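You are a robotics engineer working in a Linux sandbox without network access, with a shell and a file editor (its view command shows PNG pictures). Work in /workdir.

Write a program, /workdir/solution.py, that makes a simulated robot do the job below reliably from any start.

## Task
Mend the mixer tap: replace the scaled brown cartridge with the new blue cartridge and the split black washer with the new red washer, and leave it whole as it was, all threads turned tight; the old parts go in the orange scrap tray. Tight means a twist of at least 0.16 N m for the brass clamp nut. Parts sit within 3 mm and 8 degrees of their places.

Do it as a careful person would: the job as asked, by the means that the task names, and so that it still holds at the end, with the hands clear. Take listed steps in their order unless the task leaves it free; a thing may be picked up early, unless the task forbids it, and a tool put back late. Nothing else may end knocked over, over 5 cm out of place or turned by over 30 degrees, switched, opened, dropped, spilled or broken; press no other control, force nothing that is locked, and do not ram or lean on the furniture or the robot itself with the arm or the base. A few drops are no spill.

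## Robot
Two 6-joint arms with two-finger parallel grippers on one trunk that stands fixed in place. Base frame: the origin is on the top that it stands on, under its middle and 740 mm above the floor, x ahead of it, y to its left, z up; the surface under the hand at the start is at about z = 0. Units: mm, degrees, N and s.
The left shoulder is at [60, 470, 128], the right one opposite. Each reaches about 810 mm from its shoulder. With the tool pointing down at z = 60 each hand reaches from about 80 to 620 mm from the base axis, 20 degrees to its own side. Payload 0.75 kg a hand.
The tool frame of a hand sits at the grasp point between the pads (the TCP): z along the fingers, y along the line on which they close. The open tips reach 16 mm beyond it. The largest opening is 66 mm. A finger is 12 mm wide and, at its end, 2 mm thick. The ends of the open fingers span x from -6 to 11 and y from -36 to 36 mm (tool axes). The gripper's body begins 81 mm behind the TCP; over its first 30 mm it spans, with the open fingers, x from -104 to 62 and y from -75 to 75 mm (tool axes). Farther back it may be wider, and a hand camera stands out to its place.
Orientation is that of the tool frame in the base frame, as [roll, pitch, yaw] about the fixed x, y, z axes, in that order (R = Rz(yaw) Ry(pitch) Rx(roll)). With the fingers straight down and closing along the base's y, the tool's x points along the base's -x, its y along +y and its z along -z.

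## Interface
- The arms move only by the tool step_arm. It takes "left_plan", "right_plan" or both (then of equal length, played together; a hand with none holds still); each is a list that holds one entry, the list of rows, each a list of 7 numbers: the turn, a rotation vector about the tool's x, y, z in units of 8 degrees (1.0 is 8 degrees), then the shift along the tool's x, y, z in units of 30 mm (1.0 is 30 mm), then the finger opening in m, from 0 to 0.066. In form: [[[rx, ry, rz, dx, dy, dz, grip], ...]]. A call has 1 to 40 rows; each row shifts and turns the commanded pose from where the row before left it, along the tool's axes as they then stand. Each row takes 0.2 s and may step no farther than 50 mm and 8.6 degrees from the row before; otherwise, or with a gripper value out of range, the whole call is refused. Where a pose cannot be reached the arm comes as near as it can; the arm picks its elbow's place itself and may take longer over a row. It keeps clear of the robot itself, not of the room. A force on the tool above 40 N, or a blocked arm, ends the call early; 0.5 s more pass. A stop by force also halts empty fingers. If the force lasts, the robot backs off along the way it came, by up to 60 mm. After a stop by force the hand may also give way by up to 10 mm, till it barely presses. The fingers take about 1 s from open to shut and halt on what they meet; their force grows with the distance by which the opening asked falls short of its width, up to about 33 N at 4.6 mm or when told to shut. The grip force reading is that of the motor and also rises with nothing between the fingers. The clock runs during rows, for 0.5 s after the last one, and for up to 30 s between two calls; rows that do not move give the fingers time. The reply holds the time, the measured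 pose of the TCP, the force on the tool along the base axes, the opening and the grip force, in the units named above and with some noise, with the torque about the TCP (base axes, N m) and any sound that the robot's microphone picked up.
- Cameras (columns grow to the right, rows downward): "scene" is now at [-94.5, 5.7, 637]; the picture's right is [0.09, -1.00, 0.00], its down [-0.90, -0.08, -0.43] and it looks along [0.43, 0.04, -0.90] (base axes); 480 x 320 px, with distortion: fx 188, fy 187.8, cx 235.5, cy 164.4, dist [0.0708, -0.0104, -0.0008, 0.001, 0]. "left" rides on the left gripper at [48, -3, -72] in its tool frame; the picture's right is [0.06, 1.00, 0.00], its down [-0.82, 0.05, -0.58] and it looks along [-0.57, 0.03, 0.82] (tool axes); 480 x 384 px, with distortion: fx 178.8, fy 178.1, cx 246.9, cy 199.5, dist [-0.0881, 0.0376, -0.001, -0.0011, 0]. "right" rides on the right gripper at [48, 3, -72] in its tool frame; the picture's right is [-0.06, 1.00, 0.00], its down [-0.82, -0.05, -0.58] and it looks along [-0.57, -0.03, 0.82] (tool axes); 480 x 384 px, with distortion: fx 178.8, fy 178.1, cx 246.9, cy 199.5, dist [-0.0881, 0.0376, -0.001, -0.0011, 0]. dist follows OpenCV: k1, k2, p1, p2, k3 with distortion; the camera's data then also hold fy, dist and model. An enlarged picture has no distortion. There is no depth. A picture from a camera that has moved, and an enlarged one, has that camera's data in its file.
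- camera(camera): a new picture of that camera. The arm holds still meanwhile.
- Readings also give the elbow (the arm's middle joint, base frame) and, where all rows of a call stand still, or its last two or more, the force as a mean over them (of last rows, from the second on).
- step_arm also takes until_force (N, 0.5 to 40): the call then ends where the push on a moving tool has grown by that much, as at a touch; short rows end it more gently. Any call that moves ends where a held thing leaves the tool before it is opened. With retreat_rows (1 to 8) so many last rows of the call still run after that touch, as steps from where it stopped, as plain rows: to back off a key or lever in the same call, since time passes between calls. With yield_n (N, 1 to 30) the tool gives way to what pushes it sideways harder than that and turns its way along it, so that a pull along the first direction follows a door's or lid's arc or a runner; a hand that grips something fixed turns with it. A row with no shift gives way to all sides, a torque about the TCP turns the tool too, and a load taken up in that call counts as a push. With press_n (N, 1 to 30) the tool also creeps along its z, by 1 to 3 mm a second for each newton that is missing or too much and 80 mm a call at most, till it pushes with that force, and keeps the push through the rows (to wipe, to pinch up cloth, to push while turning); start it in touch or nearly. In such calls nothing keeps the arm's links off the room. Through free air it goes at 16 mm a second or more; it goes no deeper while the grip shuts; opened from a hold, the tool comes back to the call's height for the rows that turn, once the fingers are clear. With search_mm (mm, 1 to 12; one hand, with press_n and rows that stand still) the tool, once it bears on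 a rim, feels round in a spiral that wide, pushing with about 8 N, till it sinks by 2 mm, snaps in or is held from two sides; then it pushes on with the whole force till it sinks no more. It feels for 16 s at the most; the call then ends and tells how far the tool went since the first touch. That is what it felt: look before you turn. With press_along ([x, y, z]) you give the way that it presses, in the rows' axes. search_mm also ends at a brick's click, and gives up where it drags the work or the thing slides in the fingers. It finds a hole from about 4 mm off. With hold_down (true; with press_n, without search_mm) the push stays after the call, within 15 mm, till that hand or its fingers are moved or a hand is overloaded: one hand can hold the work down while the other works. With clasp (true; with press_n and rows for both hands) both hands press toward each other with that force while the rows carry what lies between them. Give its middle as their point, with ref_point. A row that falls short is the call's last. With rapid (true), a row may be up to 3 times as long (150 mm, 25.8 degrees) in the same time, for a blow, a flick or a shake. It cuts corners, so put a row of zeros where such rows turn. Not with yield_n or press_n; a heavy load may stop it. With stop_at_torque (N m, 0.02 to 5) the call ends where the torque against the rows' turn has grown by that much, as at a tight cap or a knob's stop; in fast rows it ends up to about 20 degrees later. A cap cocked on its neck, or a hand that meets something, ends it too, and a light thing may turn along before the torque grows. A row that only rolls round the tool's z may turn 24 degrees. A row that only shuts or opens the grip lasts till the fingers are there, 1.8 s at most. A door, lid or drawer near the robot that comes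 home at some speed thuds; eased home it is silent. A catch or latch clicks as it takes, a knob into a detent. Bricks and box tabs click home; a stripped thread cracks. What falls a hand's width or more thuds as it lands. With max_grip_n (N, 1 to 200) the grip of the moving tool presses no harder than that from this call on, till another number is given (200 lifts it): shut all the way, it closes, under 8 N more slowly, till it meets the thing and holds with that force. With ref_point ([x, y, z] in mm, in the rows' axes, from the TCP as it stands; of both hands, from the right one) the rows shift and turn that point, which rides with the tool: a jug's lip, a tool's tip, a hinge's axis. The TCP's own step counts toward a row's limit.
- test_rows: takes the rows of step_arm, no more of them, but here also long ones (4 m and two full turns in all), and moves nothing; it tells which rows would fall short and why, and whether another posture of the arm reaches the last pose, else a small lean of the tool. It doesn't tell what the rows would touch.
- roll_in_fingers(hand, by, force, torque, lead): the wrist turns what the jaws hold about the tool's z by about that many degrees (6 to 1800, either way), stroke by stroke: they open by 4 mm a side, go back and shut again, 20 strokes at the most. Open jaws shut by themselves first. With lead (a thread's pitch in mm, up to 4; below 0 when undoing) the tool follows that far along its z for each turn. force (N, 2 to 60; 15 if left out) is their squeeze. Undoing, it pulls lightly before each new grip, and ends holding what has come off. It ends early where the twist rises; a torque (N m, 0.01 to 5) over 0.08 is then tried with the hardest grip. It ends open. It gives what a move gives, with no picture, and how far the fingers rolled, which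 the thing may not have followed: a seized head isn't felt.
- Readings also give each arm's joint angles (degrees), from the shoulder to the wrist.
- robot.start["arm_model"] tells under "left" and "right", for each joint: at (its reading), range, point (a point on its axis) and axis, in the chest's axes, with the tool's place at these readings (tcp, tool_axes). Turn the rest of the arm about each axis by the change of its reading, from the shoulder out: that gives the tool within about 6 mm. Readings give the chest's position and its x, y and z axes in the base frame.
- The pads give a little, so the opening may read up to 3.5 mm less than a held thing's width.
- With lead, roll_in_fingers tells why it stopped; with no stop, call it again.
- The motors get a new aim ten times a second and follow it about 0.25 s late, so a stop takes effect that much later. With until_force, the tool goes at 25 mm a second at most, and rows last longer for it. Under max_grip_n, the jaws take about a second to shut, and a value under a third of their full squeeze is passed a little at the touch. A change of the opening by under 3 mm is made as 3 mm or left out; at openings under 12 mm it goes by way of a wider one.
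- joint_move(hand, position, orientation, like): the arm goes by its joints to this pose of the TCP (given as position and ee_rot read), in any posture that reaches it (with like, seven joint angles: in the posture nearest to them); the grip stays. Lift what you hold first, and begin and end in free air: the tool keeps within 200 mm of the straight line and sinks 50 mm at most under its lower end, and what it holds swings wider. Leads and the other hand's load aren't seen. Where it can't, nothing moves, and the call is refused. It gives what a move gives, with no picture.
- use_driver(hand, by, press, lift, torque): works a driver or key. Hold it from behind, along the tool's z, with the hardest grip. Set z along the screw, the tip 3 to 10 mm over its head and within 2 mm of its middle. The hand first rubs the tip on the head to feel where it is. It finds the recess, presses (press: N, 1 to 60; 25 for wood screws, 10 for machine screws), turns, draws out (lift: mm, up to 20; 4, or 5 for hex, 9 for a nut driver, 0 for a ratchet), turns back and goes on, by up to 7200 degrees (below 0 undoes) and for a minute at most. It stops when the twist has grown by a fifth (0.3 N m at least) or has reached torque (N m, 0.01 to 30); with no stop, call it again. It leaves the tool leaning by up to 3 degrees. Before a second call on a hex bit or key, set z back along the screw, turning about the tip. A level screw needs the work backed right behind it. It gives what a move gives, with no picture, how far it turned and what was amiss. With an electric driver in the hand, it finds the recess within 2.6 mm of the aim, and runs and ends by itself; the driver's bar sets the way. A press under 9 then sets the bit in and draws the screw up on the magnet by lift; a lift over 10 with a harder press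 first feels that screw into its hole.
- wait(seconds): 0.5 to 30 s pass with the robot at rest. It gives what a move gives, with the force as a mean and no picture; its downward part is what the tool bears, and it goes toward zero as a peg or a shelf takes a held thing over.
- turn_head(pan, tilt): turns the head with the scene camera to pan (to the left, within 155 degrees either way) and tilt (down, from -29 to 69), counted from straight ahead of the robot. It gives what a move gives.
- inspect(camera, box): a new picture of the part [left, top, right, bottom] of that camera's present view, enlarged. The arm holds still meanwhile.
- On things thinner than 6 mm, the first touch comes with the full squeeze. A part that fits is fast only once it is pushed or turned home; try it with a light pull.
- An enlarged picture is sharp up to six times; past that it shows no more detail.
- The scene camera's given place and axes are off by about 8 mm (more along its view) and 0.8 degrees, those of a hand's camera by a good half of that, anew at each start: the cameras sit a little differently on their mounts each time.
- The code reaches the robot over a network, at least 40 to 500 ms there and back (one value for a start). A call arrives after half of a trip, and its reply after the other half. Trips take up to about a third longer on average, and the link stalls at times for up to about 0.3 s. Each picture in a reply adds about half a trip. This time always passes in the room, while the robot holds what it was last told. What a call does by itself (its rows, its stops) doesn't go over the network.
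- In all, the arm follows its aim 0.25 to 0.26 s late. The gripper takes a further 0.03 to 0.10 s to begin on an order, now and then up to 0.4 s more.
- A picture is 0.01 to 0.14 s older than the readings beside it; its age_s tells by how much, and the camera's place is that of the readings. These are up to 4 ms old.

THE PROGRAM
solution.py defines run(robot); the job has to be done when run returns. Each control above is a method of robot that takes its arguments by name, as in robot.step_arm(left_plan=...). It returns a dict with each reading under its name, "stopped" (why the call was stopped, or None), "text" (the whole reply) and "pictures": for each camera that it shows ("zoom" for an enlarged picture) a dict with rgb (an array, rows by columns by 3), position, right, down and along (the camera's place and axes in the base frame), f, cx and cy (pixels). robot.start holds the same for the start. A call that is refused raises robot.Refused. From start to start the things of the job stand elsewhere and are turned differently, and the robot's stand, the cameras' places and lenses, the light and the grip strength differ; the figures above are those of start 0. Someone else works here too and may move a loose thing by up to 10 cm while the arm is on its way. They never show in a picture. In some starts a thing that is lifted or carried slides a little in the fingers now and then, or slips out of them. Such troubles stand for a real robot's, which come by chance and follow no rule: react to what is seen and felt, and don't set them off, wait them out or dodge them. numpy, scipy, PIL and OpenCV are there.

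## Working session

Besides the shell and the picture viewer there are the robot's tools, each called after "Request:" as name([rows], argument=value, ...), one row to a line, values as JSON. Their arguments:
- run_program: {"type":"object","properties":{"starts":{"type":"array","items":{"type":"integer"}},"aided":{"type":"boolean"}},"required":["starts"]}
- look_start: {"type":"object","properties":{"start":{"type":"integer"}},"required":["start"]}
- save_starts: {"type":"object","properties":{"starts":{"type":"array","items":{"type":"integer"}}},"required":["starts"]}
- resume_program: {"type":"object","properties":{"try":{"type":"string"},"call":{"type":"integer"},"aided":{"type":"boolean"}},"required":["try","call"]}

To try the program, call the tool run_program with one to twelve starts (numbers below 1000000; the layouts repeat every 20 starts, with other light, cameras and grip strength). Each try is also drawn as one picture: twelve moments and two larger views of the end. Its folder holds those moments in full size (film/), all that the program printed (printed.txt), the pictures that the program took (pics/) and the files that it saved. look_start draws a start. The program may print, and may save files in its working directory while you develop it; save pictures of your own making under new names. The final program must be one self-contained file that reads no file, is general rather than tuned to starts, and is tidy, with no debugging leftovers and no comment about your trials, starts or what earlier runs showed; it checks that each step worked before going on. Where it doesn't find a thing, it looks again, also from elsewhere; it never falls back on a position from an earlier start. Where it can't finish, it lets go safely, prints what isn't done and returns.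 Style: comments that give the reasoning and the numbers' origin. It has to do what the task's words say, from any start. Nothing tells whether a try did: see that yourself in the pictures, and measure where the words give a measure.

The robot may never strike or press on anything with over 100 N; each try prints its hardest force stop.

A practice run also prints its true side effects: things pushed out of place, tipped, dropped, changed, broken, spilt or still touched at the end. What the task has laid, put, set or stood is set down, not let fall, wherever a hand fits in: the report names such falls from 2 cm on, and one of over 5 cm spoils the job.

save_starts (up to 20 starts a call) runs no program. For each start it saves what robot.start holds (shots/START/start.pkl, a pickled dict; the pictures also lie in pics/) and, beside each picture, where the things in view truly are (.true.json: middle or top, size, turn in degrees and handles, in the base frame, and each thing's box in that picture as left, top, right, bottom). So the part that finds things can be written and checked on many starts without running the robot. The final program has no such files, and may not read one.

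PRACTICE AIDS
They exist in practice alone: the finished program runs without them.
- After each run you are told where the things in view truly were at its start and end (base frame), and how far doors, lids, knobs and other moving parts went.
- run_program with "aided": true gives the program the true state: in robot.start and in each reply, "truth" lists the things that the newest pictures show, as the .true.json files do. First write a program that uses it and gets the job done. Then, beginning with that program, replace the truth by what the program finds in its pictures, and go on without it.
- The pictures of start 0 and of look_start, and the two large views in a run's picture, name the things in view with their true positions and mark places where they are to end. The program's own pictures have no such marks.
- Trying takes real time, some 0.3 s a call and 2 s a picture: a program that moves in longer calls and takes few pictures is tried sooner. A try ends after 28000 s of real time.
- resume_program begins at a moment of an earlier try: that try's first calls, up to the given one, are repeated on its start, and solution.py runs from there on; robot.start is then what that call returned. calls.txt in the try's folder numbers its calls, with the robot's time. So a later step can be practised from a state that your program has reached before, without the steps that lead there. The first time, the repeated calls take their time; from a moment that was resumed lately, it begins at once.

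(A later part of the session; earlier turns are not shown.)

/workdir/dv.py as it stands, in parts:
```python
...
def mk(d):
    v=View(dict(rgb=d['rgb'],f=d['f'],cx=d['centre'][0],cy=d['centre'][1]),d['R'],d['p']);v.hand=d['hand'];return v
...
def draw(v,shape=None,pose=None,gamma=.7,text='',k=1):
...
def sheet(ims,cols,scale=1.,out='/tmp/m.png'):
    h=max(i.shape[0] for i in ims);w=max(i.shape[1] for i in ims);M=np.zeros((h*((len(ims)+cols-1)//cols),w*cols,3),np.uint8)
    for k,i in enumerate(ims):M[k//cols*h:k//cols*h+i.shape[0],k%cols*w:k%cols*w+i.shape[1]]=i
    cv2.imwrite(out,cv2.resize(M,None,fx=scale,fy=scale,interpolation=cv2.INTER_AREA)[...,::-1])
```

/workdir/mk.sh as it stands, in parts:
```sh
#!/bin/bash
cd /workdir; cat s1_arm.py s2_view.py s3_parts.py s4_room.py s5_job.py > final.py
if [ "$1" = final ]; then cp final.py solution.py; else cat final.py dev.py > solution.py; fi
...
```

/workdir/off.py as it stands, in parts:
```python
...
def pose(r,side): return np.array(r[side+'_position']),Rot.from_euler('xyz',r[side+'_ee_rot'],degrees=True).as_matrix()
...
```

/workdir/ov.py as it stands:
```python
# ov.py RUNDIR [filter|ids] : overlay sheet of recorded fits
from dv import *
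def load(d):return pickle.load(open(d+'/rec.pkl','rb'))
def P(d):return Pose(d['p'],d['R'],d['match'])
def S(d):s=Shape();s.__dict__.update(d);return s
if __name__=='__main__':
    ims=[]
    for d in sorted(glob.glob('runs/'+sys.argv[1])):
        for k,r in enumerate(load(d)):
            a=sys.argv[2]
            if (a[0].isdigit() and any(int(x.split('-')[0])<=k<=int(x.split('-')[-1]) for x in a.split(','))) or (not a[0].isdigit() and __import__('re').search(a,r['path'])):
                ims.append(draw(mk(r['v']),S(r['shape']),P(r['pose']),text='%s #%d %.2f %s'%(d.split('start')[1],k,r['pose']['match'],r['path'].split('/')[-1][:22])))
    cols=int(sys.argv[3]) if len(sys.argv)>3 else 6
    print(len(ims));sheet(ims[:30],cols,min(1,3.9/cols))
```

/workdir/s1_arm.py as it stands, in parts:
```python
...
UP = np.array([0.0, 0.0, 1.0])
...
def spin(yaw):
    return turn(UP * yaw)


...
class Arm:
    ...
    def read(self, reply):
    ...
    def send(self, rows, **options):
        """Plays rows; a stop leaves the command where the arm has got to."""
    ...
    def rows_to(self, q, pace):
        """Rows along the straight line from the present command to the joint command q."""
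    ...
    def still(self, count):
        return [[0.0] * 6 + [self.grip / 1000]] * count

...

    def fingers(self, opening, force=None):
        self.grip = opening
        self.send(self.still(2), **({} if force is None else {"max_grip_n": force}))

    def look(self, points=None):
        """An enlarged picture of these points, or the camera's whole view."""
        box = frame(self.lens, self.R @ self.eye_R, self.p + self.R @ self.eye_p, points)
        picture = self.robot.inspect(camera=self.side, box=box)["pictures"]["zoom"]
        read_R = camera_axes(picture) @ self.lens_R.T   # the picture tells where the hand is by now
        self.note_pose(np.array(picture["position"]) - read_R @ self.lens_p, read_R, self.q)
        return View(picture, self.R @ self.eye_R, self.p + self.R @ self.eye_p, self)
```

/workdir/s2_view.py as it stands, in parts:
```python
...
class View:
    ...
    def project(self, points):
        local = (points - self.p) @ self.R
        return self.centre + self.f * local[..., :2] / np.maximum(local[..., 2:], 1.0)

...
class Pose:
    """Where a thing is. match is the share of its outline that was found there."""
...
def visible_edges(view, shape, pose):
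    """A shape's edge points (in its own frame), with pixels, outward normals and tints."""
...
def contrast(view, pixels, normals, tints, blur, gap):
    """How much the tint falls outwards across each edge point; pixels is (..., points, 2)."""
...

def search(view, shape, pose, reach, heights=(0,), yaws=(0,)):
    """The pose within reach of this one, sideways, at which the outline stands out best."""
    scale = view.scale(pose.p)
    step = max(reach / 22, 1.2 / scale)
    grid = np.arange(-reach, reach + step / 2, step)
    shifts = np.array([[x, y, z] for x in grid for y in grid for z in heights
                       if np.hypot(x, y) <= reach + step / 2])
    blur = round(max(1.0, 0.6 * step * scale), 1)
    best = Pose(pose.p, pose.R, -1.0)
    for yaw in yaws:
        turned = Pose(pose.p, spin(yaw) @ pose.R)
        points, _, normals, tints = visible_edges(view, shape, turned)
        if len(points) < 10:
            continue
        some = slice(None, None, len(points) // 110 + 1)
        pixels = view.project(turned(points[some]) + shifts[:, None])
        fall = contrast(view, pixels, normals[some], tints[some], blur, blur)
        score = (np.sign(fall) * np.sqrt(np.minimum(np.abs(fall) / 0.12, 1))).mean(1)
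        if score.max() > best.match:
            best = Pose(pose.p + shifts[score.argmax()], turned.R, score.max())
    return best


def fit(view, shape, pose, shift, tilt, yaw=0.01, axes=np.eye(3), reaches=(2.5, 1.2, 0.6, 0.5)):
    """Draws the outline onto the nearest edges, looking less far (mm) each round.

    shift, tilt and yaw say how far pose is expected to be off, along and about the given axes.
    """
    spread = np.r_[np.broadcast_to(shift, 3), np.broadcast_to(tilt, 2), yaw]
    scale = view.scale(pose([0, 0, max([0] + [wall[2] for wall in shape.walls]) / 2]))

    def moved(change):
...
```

```bash
cd /workdir && sed -n '/> scrap/,/Traceback/p' runs/026_start0/log.txt | cut -c1-160; awk '$1>=150 && $1<=190' runs/026_start0/moves.txt | cut -c1-190; python3 ov.py 026_start0 14-40 5
```

```text
 139   200  > scrap old washer 1
 139   200   > see_on_tap l  66 148
 140   201    > rest r
 145   209    fit#10 s0.67 P[228.4   1.1  65.1] y-179 t0.0 m0.71 d [ 0.2 -0.3 -0.3] rot [-0.0 -0.0  1.2]
 145   209   < see_on_tap P[228.4   1.1  65.1] y-179 t0.0 m0.71
 145   209   > pull_off l old washer P[228.4   1.1 115.1] y-179 t0.0 m0.00 3
 148   212    > grip l old washer P[228.4   1.1 115.1] y-179 t0.0 m0.00
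 149   215     shut l 30.6 at [231.2   0.9 130.4] yaw 0
 151   218   > locate l tray
 151   218    > confirm l tray P[146.2 243.9   0.0] y56 t0.0 m16387.94
 154   221         T split black washer [148.0, 245.0, 200.0] y -90.0 t 1 [195.0, 204.0]
 154   221     fit#11 s0.85 P[147.4 250.0   0.6] y56 t0.1 m0.79 d [1.2 6.2 0.6] rot [ 0.1 -0.0 -0.2]
 154   221    < confirm P[147.4 250.0   0.6] y56 t0.1 m0.79
 154   221   > put l P[164.3 274.8   4.7] y0 t0.0 m0.00
 154   221    > in_hand l
 155   221         T split black washer [147.0, 245.0, 200.0] y -90.0 t 1 [195.0, 204.0]
 155   221     fit#12 s0.35 P[142.3 245.6 197.6] y0 t6.0 m0.70 d [-1.4  0.1  3.8] rot [ 0.4 -5.8  0.1]
 159   228    push 0 to [166.9 279.4  19.7] err [ 1.0 -0.6  1.1] F [ 0.3  2.0 13.9] op 30.5
 160   229    push 0 to [166.9 279.4  17.7] err [ 1.4 -1.2  2.9] F [ 1.0  2.8 24.0] op 30.6
 160   229    > let_go l
 161   230     push 0 to [168.3 278.2  20.6] err [ 0.1 -0.2  0.1] F [-2.8  6.5 16.6] op 30.6
 163   232  > scrap old cartridge -1
 163   232   > see_on_tap l  66 148
 168   239        T scaled brown cartridge [228.0, 1.0, 107.0] y -90.0 t 1 [66.0, 149.0]
 168   239        T orange scrap tray [146.0, 251.0, 13.0] y -123.0 t 0 [0.0, 25.0]
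 168   239    fit#13 s0.65 P[228.0   2.6  65.0] y-178 t0.1 m0.71 d [-0.1  1.2 -0.4] rot [-0.1 -0.0  2.4]
 168   239   < see_on_tap P[228.0   2.6  65.0] y-178 t0.1 m0.71
 168   239   > pull_off l old cartridge P[228.0   2.6  65.0] y-178 t0.1 m0.00 36
 172   244    > grip l old cartridge P[228.0   2.6  65.0] y-178 t0.1 m0.00
 173   246     shut l 28.6 at [232.8   1.6 115.5] yaw 0
 174   249   > locate l tray
 174   249    > confirm l tray P[147.4 250.0   0.6] y56 t0.1 m0.79
 177   252         T scaled brown cartridge [145.0, 249.0, 201.0] y -91.0 t 6 [158.0, 244.0]
 177   252         T split black washer [162.0, 279.0, 8.0] y -28.0 t 0 [4.0, 12.0]
 177   252     fit#14 s0.81 P[142.2 253.5   0.6] y56 t0.3 m0.76 d [-5.2  3.5  0.0] rot [ 0.1 -0.0  0.8]
 177   252    < confirm P[142.2 253.5   0.6] y56 t0.3 m0.76
 177   252   > put l P[125.6 228.5   4.5] y0 t0.0 m0.00
 177   252    > in_hand l
 178   252         T scaled brown cartridge [145.0, 250.0, 201.0] y -91.0 t 6 [158.0, 244.0]
 178   252     fit#15 s0.29 P[140.7 250.2 158.0] y-178 t1.5 m0.31 d [-1.9  2.0 -0.2] rot [-0.3  0.5 -0.0]
 182   258    push 0 to [131.7 229.7  59.5] err [ 0.9 -0.3  0.1] F [-0.3 -1.6  5.2] op 28.8
 183   259    push 0 to [131.7 229.7  57.5] err [0.6 0.0 0.1] F [-0.2  1.1  4.7] op 28.8
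 184   260    push 0 to [131.7 229.7  55.5] err [ 0.6 -1.5  1.8] F [ 3.3 -9.2 -2.0] op 28.8
 184   260    > let_go l
 185   261     push 0 to [132.3 228.2  57.3] err [-0.1 -0.1  0.4] F [ 2.8 -7.1 -5.3] op 28.8
 187   264  > fit_cartridge
 187   264   > see_on_tap r  0 98
 188   265    > rest l
 194   273    fit#16 s0.78 P[232.1  -3.6  -2.9] y180 t0.1 m1.00 d [-0.8  0.2  3.3] rot [-0.1 -0.1 -0.0]
 194   273   < see_on_tap P[232.1  -3.6  -2.9] y180 t0.1 m1.00
 194   273   > fetch new cartridge
 194   273    > pick r new cartridge
 195   274     > locate r new cartridge
 195   274      > confirm r new cartridge P[ 194.6 -144.3    0.0] y0 t0.0 m787.40
 198   277       fit#17 s0.88 P[ 203.0 -147.6   -3.7] y-25 t0.5 m0.72 d [ 8.3 -3.3 -3.7] rot [ -0.5  -0.0 -25.2]
 198   277       > front_of_cartridge r P[ 203.0 -147.6   -3.7] y-25 t0.5 m0.72
 200   278        fit#18 s0.60 P[ 204.5 -148.3   -3.6] y-29 t0.7 m0.67 d [ 1.5 -0.6  0.0] rot [-0.2 -0.1 -3.4]
 201   278        search#19 P[ 204.4 -148.0   -3.6] y-119 t0.7 m0.07
 203   284        fit#20 s0.52 P[ 206.7 -146.7   -3.2] y-39 t0.4 m0.53 d [2.3 1.6 0.4] rot [  0.2   0.0 -10.6]
 204   284        search#21 P[ 206.6 -146.5   -3.2] y141 t0.4 m0.38
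 206   288        fit#22 s0.64 P[ 206.2 -148.9   -3.1] y-53 t0.4 m0.72 d [-0.6 -2.2  0.1] rot [  0.0  -0.4 -14.2]
 207   288        search#23 P[ 206.1 -149.0   -3.1] y33 t0.4 m0.47
 209   294        fit#24 s0.64 P[ 205.0 -144.8   -3.5] y-56 t0.4 m0.76 d [-1.2  4.1 -0.4] rot [ 0.0  0.3 -2.2]
 210   294        search#25 P[ 204.9 -144.9   -3.5] y-146 t0.4 m0.46
 210   294      !! locate Trouble the new cartridge is not in sight
 210   294     !! pick Trouble the new cartridge is not in sight
 210   294    !! fetch Trouble the new cartridge is not in sight
 210   294   !! fit_cartridge Trouble the new cartridge is not in sight
 210   294  Traceback Traceback (most recent call last):
150 l to [232.4   1.1 174.1] d [ 1.2  0.2 43.7] err [-0.5  0.4 -6.7] rot [ 0.7  0.3 -0.2] push None F [-4.0  9.0 -6.2] lag [-0.20  0.20 -0.28  0.03  0.22 -0.25]
151 l to [232.4   1.1 176.1] d [ 0.5 -0.4  8.7] err [-0.4  0.5 -2.0] rot [0.4 0.2 0.1] push None F [ 2.0 -5.8 -4.0] lag [-0.18 -0.78 -0.28  0.02  0.22  0.25]
152 l to [232.0   1.6 205.0] d [ 0.0  0.0 30.9] err [-1.7 -1.1  1.9] rot [0.0 0.0 0.0] push None F [-6.7 16.3 -6.5] lag [ 0.20  0.78 -0.28  0.02  0.22  0.17]
153 l to [146.2 243.9 205.0] d [-84.1 243.4  -1.9] err [0.8 0.9 4.6] rot [-0.9 -0.1  0.2] push None F [ 3.2 -7.4  3.6] lag [-0.20 -0.78  0.28 -0.17  0.03 -0.25]
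154 l look drift [-0.6  0.9 -0.5]
155 l look drift [0.0 0.1 0.0]
156 l to [166.9 279.4 205.0] d [20.5 33.6 -4.1] err [-1.0  0.8 -1.5] rot [-0.0  0.4 -0.1] push None F [ 4.3 -7.0  5.5] lag [-0.20 -0.78  0.28  0.17 -0.22  0.25]
157 l to [166.9 279.4  37.7] d [   1.0   -0.8 -165.8] err [-2.1  0.3 -1.4] rot [ 0.4  0.0 -0.3] push None F [1.3 0.3 4.2] lag [ 0.20  0.78  0.28  0.17 -0.22 -0.25]
158 l to [166.9 279.4  27.7] d [ 2.1 -0.3 -8.6] err [ 0.1 -0.1  0.6] rot [0.1 0.2 0.0] push None F [ 0.1 -0.9  4.9] lag [-0.20  0.78  0.28  0.17 -0.22 -0.25]
159 l to [166.9 279.4  19.7] d [-0.1  0.1 -8.6] err [ 1.0 -0.6  1.1] rot [-0.0  0.2  0.0] push 0 F [ 0.3  2.0 13.9] lag [ 0.51  0.72  0.63 -0.12 -0.67  0.26]
160 l to [166.9 279.4  17.7] d [-1.0  0.6 -3.1] err [ 1.4 -1.2  2.9] rot [-0.2 -0.2  0.0] push 0 F [ 1.0  2.8 24.0] lag [ 0.28  1.09  0.71  0.01 -0.80  0.12]
161 l to [168.3 278.2  20.6] d [0.0 0.0 0.0] err [ 0.1 -0.2  0.1] rot [-0.1  0.0 -0.0] push 0 F [-2.8  6.5 16.6] lag [ 0.28  0.78  0.30 -0.13 -0.21  0.30]
162 l fingers 49.0 drift [ 1.6 -1.3  0.2]
163 l to [170.0 276.7  41.9] d [ 0.0  0.0 21.0] err [2.3 0.4 1.0] rot [0.0 0.0 0.0] push None F [ 2.0 -0.4 -7.9] lag [ 0.20 -0.78 -0.28 -0.17  0.22  0.25]
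164 l fingers 66.0 drift [0.5 0.0 0.8]
165 l to [172.8 277.1 205.0] d [  0.0   0.0 161.3] err [-1.6  0.1 -2.5] rot [0.0 0.0 0.0] push None F [ 0.1 -1.3 -5.6] lag [-0.20 -0.78 -0.28  0.17  0.22 -0.25]
166 l to [228.1   1.4 205.0] d [  56.9 -275.8    2.5] err [ 1.9 -2.9 -7.5] rot [1.2 0.4 0.2] push None F [-5.5 15.5 -6.4] lag [ 0.20  0.78 -0.28  0.17  0.22 -0.25]
167 l to [228.1   1.4 171.5] d [ -1.9   2.9 -26.0] err [ 0.9 -0.7  0.7] rot [ 0.3  0.0 -0.1] push None F [  8.3 -19.6   3.8] lag [ 0.20 -0.78  0.28  0.17 -0.22 -0.25]
168 l look drift [-0.3  0.5 -0.3]
169 l fingers 48 drift [-0.8 -0.6 -0.3]
170 l to [232.0   2.6 171.6] d [4.1 2.0 0.0] err [ 1.2  1.7 -1.3] rot [ 0.3  0.1 -0.1] push None F [  8.4 -20.5   3.4] lag [-0.20 -0.63  0.28  0.17  0.19 -0.09]
171 l to [232.0   2.6 127.0] d [ -1.2  -1.7 -43.3] err [-1.8 -1.2  3.6] rot [-0.7 -0.2  0.1] push None F [ 1.0 -0.7  4.6] lag [ 0.20  0.78  0.28  0.12 -0.22  0.25]
172 l to [232.0   2.6 117.0] d [  1.8   1.2 -13.6] err [ 0.3  0.0 -0.6] rot [-0.1  0.0  0.1] push None F [ 0.0 -1.1  5.0] lag [-0.20  0.78  0.28  0.11 -0.22 -0.25]
173 l fingers 0 drift [ 0.5 -1.0 -0.9]
174 l to [232.0   2.6 157.0] d [-0.8  1.0 41.5] err [-1.0  0.4 -2.7] rot [ 0.9 -0.1 -0.4] push None F [  5.1 -13.1  -0.7] lag [ 0.20 -0.78 -0.28 -0.17  0.22 -0.25]
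175 l to [231.0   3.0 205.0] d [ 0.0  0.0 50.7] err [ 0.9  1.3 -3.6] rot [0.0 0.0 0.0] push None F [-3.9 11.4 -6.2] lag [-0.20  0.78 -0.28  0.17  0.22 -0.23]
176 l to [147.4 250.0 205.0] d [-84.5 245.7   3.6] err [-0.3 -1.4  3.8] rot [-1.5 -0.7 -0.1] push None F [ 2.7 -7.4  1.6] lag [-0.20 -0.78  0.28 -0.17  0.22 -0.25]
177 l look drift [-0.3  0.9 -0.1]
178 l look drift [-0.3  0.2  0.4]
179 l to [131.7 229.7 205.0] d [-14.8 -20.0  -4.1] err [ 0.2  0.5 -3.0] rot [ 0.5 -0.0  0.1] push None F [-1.8  7.4 -6.0] lag [ 0.20  0.78 -0.28 -0.17 -0.07  0.25]
180 l to [131.7 229.7  77.5] d [  -0.2   -0.5 -124.5] err [-0.5  0.2  2.6] rot [-0.0  0.2  0.1] push None F [ 0.8 -1.3  3.6] lag [-0.08  0.78  0.28  0.17 -0.22  0.25]
181 l to [131.7 229.7  67.5] d [  0.5  -0.2 -12.6] err [-0.6 -0.4 -0.1] rot [-0.2 -0.1  0.1] push None F [ 0.6 -0.5  3.8] lag [ 0.20  0.78  0.28 -0.17 -0.22  0.25]
182 l to [131.7 229.7  59.5] d [ 0.6  0.4 -7.9] err [ 0.9 -0.3  0.1] rot [ 0.0 -0.0  0.1] push 0 F [-0.3 -1.6  5.2] lag [ 0.00  0.68  0.41 -0.14 -0.27 -0.13]
183 l to [131.7 229.7  57.5] d [-0.9  0.3 -2.1] err [0.6 0.0 0.1] rot [ 0.4  0.1 -0.3] push 0 F [-0.2  1.1  4.7] lag [ 0.30  0.39  0.61 -0.14 -0.69  0.23]
184 l to [131.7 229.7  55.5] d [-0.6 -0.0 -2.1] err [ 0.6 -1.5  1.8] rot [-0.2 -0.1 -0.2] push 0 F [ 3.3 -9.2 -2.0] lag [ 0.19 -0.54  0.58 -0.07 -0.37  0.41]
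185 l to [132.3 228.2  57.3] d [0.0 0.0 0.0] err [-0.1 -0.1  0.4] rot [-0.1  0.1  0.1] push 0 F [ 2.8 -7.1 -5.3] lag [ 0.23 -0.48  0.31 -0.19 -0.29  0.27]
186 l fingers 48 drift [-0.2 -0.5  1.7]
187 l to [132.0 227.6 120.4] d [ 0.0  0.0 61.0] err [-0.3 -0.9 -0.5] rot [0.0 0.0 0.0] push None F [-0.4 -2.7 -7.0] lag [-0.20 -0.78 -0.28  0.17  0.22 -0.25]
188 r fingers 66.0 drift [-1.5 -3.1 -0.5]
189 l to [131.7 226.7 205.0] d [ 0.0  0.0 85.1] err [0.1 1.8 1.3] rot [0.0 0.0 0.0] push None F [-0.6 -2.6 -5.4] lag [ 0.20 -0.78 -0.28 -0.17  0.22 -0.25]
190 l to [190.0 340.0 250.0] d [ 58.2 111.5  43.7] err [1.0 1.7 0.3] rot [-0.7 -0.3  0.6] push None F [ 2.6 -2.8 -2.3] lag [-0.20 -0.78 -0.28  0.17  0.22 -0.25]
12
```

View /tmp/m.png

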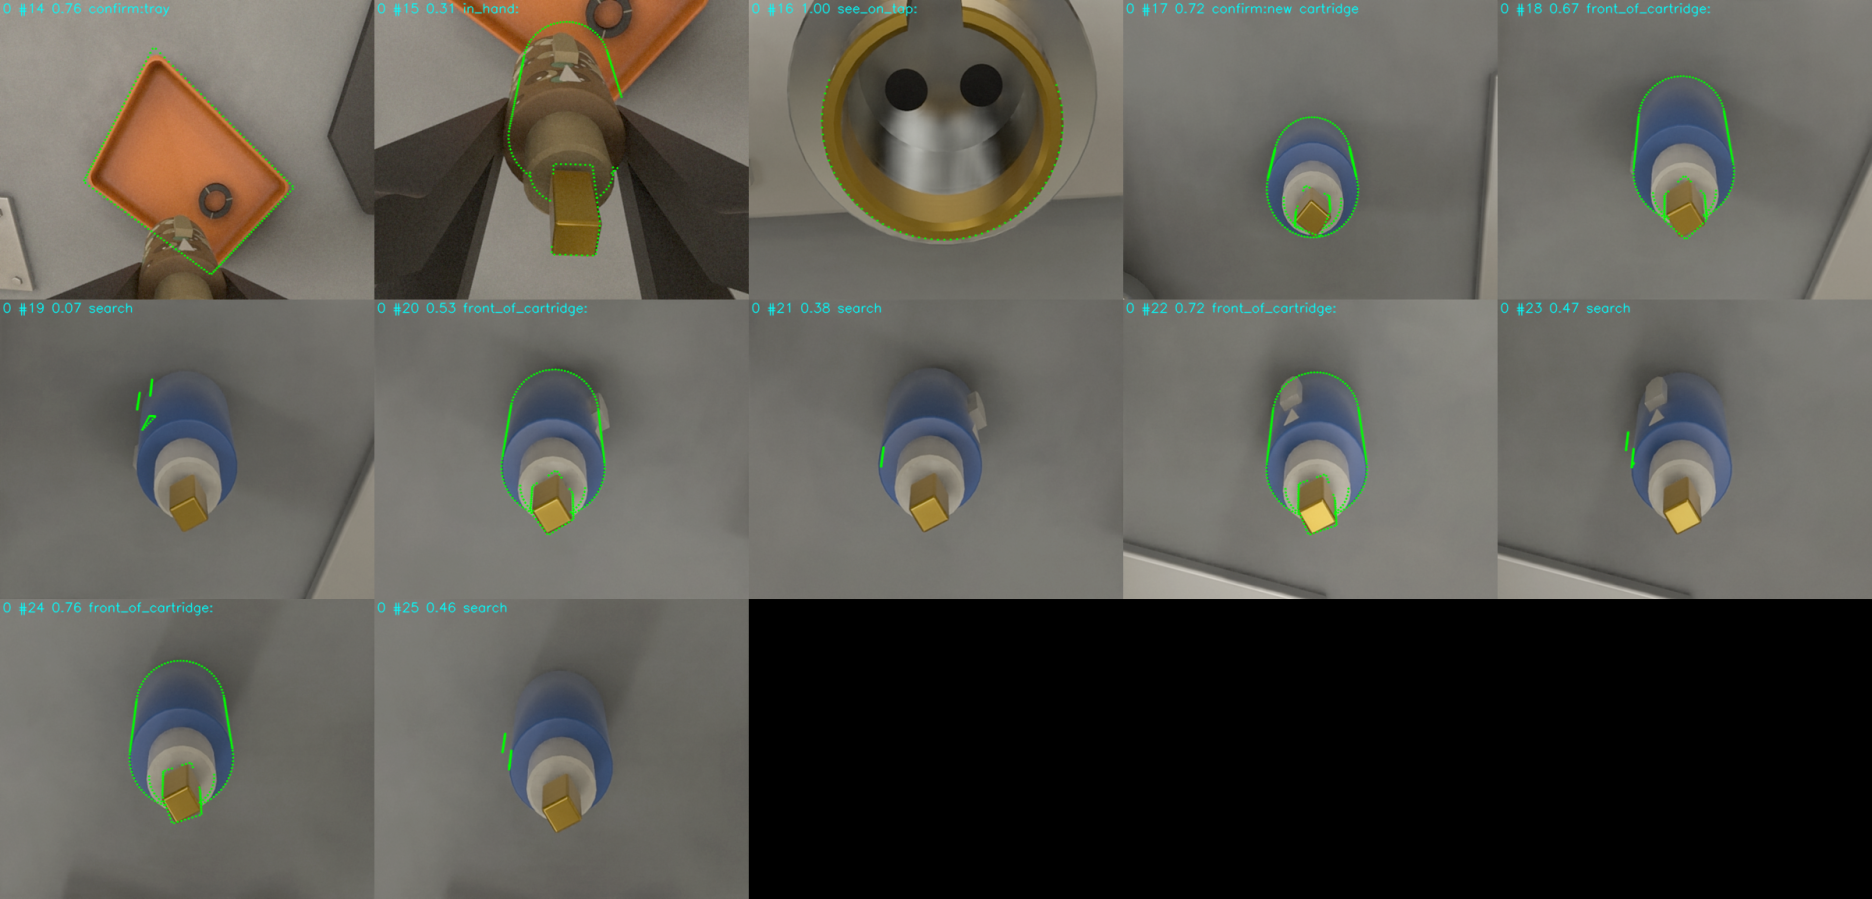

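```bash
cd /workdir && awk '$1>=143 && $1<=149' runs/026_start0/moves.txt | cut -c1-190; grep -B1 "fingers 0" runs/026_start0/moves.txt | cut -c1-190;  awk '$1>=86 && $1<=112' runs/026_start0/moves.txt | cut -c1-190
```

```text
143 l to [228.1   1.4 205.0] d [  43.0 -344.0  -47.7] err [ 2.6  0.9 -9.7] rot [ 1.5  0.4 -0.0] push None F [-6.0 15.0 -6.3] lag [ 0.20  0.78 -0.28 -0.17  0.22  0.25]
144 l to [228.1   1.4 171.5] d [ -2.6  -0.9 -23.8] err [-1.1 -1.5  0.4] rot [0.1 0.5 0.3] push None F [  6.7 -20.6   3.5] lag [ 0.20 -0.78  0.28  0.17 -0.22  0.25]
145 l look drift [-0.2  0.4 -0.3]
146 l fingers 49.0 drift [-0.9 -0.1  0.0]
147 l to [232.4   1.1 134.1] d [  6.5   0.9 -37.5] err [ 2.4 -1.1  3.5] rot [-0.4 -0.5 -0.3] push None F [ 0.0 -0.8  5.3] lag [-0.20  0.78  0.28 -0.17 -0.22 -0.25]
148 l to [232.4   1.1 134.1] d [-2.4  1.1 -3.5] err [ 0.3 -0.4 -1.0] rot [-0.0 -0.1  0.2] push None F [-0.2 -0.5  4.1] lag [ 0.20  0.70  0.28  0.17 -0.22  0.25]
149 l fingers 0 drift [-1.5  0.2 -2.7]
42 r to [235.6  -2.7 151.6] d [0.5 0.8 2.8] err [-0.6  0.1  1.0] rot [-0.0 -0.1  0.0] push None F [ 1.7  0.8 -6.4] lag [ 0.11 -0.44 -0.28 -0.17  0.22 -0.25]
43 r fingers 0 drift [ 0.6 -0.8  1.9]
--
67 r to [235.4  -3.6 112.4] d [ -1.1   0.9 -10.9] err [-0.6 -0.3 -0.3] rot [ 0.1 -0.1  0.2] push None F [1.7 0.1 4.2] lag [ 0.20  0.78  0.28  0.17 -0.22  0.25]
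68 r fingers 0 drift [-0.3  0.1 -1.9]
--
91 r to [231.8  -3.5 114.2] d [  0.4  -0.5 -11.0] err [0.4 0.8 1.1] rot [-0.1 -0.0  0.2] push None F [0.3 1.3 4.6] lag [-0.17  0.78  0.28 -0.17 -0.22 -0.14]
93 r fingers 0 drift [ 1.0  0.2 -0.4]
--
98 r to [231.8  -3.5 114.2] d [-1.5  1.1  4.0] err [-0.2 -0.4 -0.6] rot [-0.2  0.1 -0.1] push None F [ 6.0 13.9 -1.1] lag [ 0.20 -0.78 -0.28 -0.11  0.16  0.25]
99 r fingers 0 drift [ 2.0 -0.2  0.6]
--
104 r to [231.8  -3.5 114.2] d [-1.5  0.3 -2.1] err [ 1.0 -0.5  0.8] rot [ 0.1 -0.0 -0.0] push None F [-0.6  0.0  3.9] lag [ 0.20  0.78  0.28 -0.17 -0.22  0.25]
105 r fingers 0 drift [ 0.7  0.7 -0.5]
--
108 r fingers 61.0 drift [-0.3  0.9 -0.8]
110 r fingers 0 drift [0.8 0.4 0.1]
--
113 r fingers 61.0 drift [-0.5  0.1 -0.1]
115 r fingers 0 drift [ 0.7  0.5 -0.3]
--
124 r to [231.8  -3.5 114.2] d [ 0.3 -1.2  2.8] err [ 0.3  0.2 -0.6] rot [-0.1  0.1  0.2] push None F [ 6.0 18.0 -0.1] lag [-0.12 -0.78  0.28 -0.16 -0.22  0.25]
125 r fingers 0 drift [-0.3 -1.2  0.6]
--
148 l to [232.4   1.1 134.1] d [-2.4  1.1 -3.5] err [ 0.3 -0.4 -1.0] rot [-0.0 -0.1  0.2] push None F [-0.2 -0.5  4.1] lag [ 0.20  0.70  0.28  0.17 -0.22  0.25]
149 l fingers 0 drift [-1.5  0.2 -2.7]
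--
172 l to [232.0   2.6 117.0] d [  1.8   1.2 -13.6] err [ 0.3  0.0 -0.6] rot [-0.1  0.0  0.1] push None F [ 0.0 -1.1  5.0] lag [-0.20  0.78  0.28  0.11 -0.22 -0.25]
173 l fingers 0 drift [ 0.5 -1.0 -0.9]
86 r to [232.9  -3.8 205.0] d [-96.2 325.4   0.0] err [ 0.6 -1.2 -6.3] rot [-1.3  0.1  0.2] push None F [ -5.0 -16.8  -6.9] lag [ 0.20  0.78 -0.28  0.17  0.22  0.25]
87 r to [232.9  -3.8 165.7] d [ -0.6   1.2 -33.0] err [ 1.3  1.5 -0.2] rot [-0.0 -0.2 -0.2] push None F [ 6.8 20.5  4.4] lag [-0.16 -0.78  0.28  0.17 -0.22  0.25]
88 r look drift [ 0.2 -0.2 -0.4]
89 r fingers 61.0 drift [-0.1 -0.0 -0.1]
90 r to [231.8  -3.5 124.2] d [ -2.5  -1.0 -40.8] err [-0.4  0.5  1.0] rot [ 0.5 -0.1  0.1] push None F [0.2 2.0 4.3] lag [ 0.20  0.78  0.28  0.17 -0.22 -0.25]
91 r to [231.8  -3.5 114.2] d [  0.4  -0.5 -11.0] err [0.4 0.8 1.1] rot [-0.1 -0.0  0.2] push None F [0.3 1.3 4.6] lag [-0.17  0.78  0.28 -0.17 -0.22 -0.14]
93 r fingers 0 drift [ 1.0  0.2 -0.4]
95 r to [233.8  -3.4 112.1] d [0.0 0.0 0.0] err [0.0 0.0 0.0] rot [0.0 0.0 0.0] push 0 F [1.2 4.8 3.8] lag [ 0.06  0.55  0.05 -0.17  0.11 -0.25]
96 r fingers 61.0 drift [-0.3 -0.7 -1.9]
98 r to [231.8  -3.5 114.2] d [-1.5  1.1  4.0] err [-0.2 -0.4 -0.6] rot [-0.2  0.1 -0.1] push None F [ 6.0 13.9 -1.1] lag [ 0.20 -0.78 -0.28 -0.11  0.16  0.25]
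99 r fingers 0 drift [ 2.0 -0.2  0.6]
101 r to [232.7  -4.0 115.2] d [0.0 0.0 0.0] err [0.0 0.1 0.0] rot [ 0.0 -0.0  0.1] push 0 F [-1.2 -2.8 -2.0] lag [ 0.20 -0.62 -0.23 -0.17  0.21 -0.08]
102 r fingers 61.0 drift [ 0.0 -0.1  0.2]
104 r to [231.8  -3.5 114.2] d [-1.5  0.3 -2.1] err [ 1.0 -0.5  0.8] rot [ 0.1 -0.0 -0.0] push None F [-0.6  0.0  3.9] lag [ 0.20  0.78  0.28 -0.17 -0.22  0.25]
105 r fingers 0 drift [ 0.7  0.7 -0.5]
107 r to [233.7  -3.5 115.0] d [0.0 0.0 0.0] err [0.0 0.0 0.0] rot [-0.0 -0.0 -0.0] push 0 F [ -5.7 -15.6   1.0] lag [ 0.20  0.62  0.28 -0.17 -0.22 -0.25]
108 r fingers 61.0 drift [-0.3  0.9 -0.8]
110 r fingers 0 drift [0.8 0.4 0.1]
112 r to [233.6  -3.7 112.6] d [0.0 0.0 0.0] err [0.0 0.0 0.0] rot [0.0 0.0 0.0] push 0 F [0.9 1.8 3.5] lag [ 0.20  0.59 -0.13 -0.17  0.22 -0.25]
```

```bash
cd /workdir && python3 - <<'E'
s=open('s1_arm.py').read()
a=s.index("    def fingers(self");b=s.index("    def look(self")
s=s[:a]+'''    def fingers(self, opening, force=None):
        """Opens or shuts. The command first comes back to where the hand is, or it would creep on."""
        rows = self.rows_to(self.q, 10.0)
        self.aim, self.grip = self.q.copy(), opening
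        self.send(rows + self.still(2), **({} if force is None else {"max_grip_n": force}))

'''+s[b:]
open('s1_arm.py','w').write(s)
s=open('s2_view.py').read()
a=s.index("def search(");b=s.index("def fit(")
s=s[:a]+'''def variants(pose, yaws=(0,), heights=(0,)):
    return [Pose(pose.p + UP * z, spin(yaw) @ pose.R) for yaw in yaws for z in heights]


def search(view, shape, guesses, reach):
    """The pose within reach of a guess, sideways, at which the outline stands out best."""
    scale = view.scale(guesses[0].p)
    step = max(reach / 22, 1.2 / scale, reach / 4 if len(guesses) > 25 else 0)
    grid = np.arange(-int(reach / step), int(reach / step) + 1) * step
    shifts = np.array([[x, y, 0] for x in grid for y in grid if np.hypot(x, y) <= reach])
    blur = round(max(1.0, 0.6 * step * scale), 1)
    best = Pose(guesses[0].p, guesses[0].R, -1.0)
    for guess in guesses:
        points, _, normals, tints = visible_edges(view, shape, guess)
        if len(points) < 10:
            continue
        some = slice(None, None, len(points) // 130 + 1)
        pixels = view.project(guess(points[some]) + shifts[:, None])
        fall = contrast(view, pixels, normals[some], tints[some], blur, blur)
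        score = (np.sign(fall) * np.sqrt(np.minimum(np.abs(fall) / 0.12, 1))).mean(1)
        if score.max() > best.match:
            best = Pose(guess.p + shifts[score.argmax()], guess.R, score.max())
    return best


'''+s[b:]
open('s2_view.py','w').write(s)
E
cat > /tmp/t.py <<'E'
import sys; sys.path.insert(0,'/workdir')
from ov import *
R=load('runs/026_start0');ims=[]
for k in(21,23):ims.append(draw(mk(R[k]['v']),k=2)[80:680,200:760])
import glob
im=cv2.imread('runs/017_start0/pics/336_zoom.png')[...,::-1];ims.append(cv2.resize(np.uint8((im/255)**.6*255)[120:384,120:360],None,fx=2.25,fy=2.25,interpolation=cv2.INTER_CUBIC))
sheet(ims,3)
E
python3 /tmp/t.py
```

```text
(no output)
```

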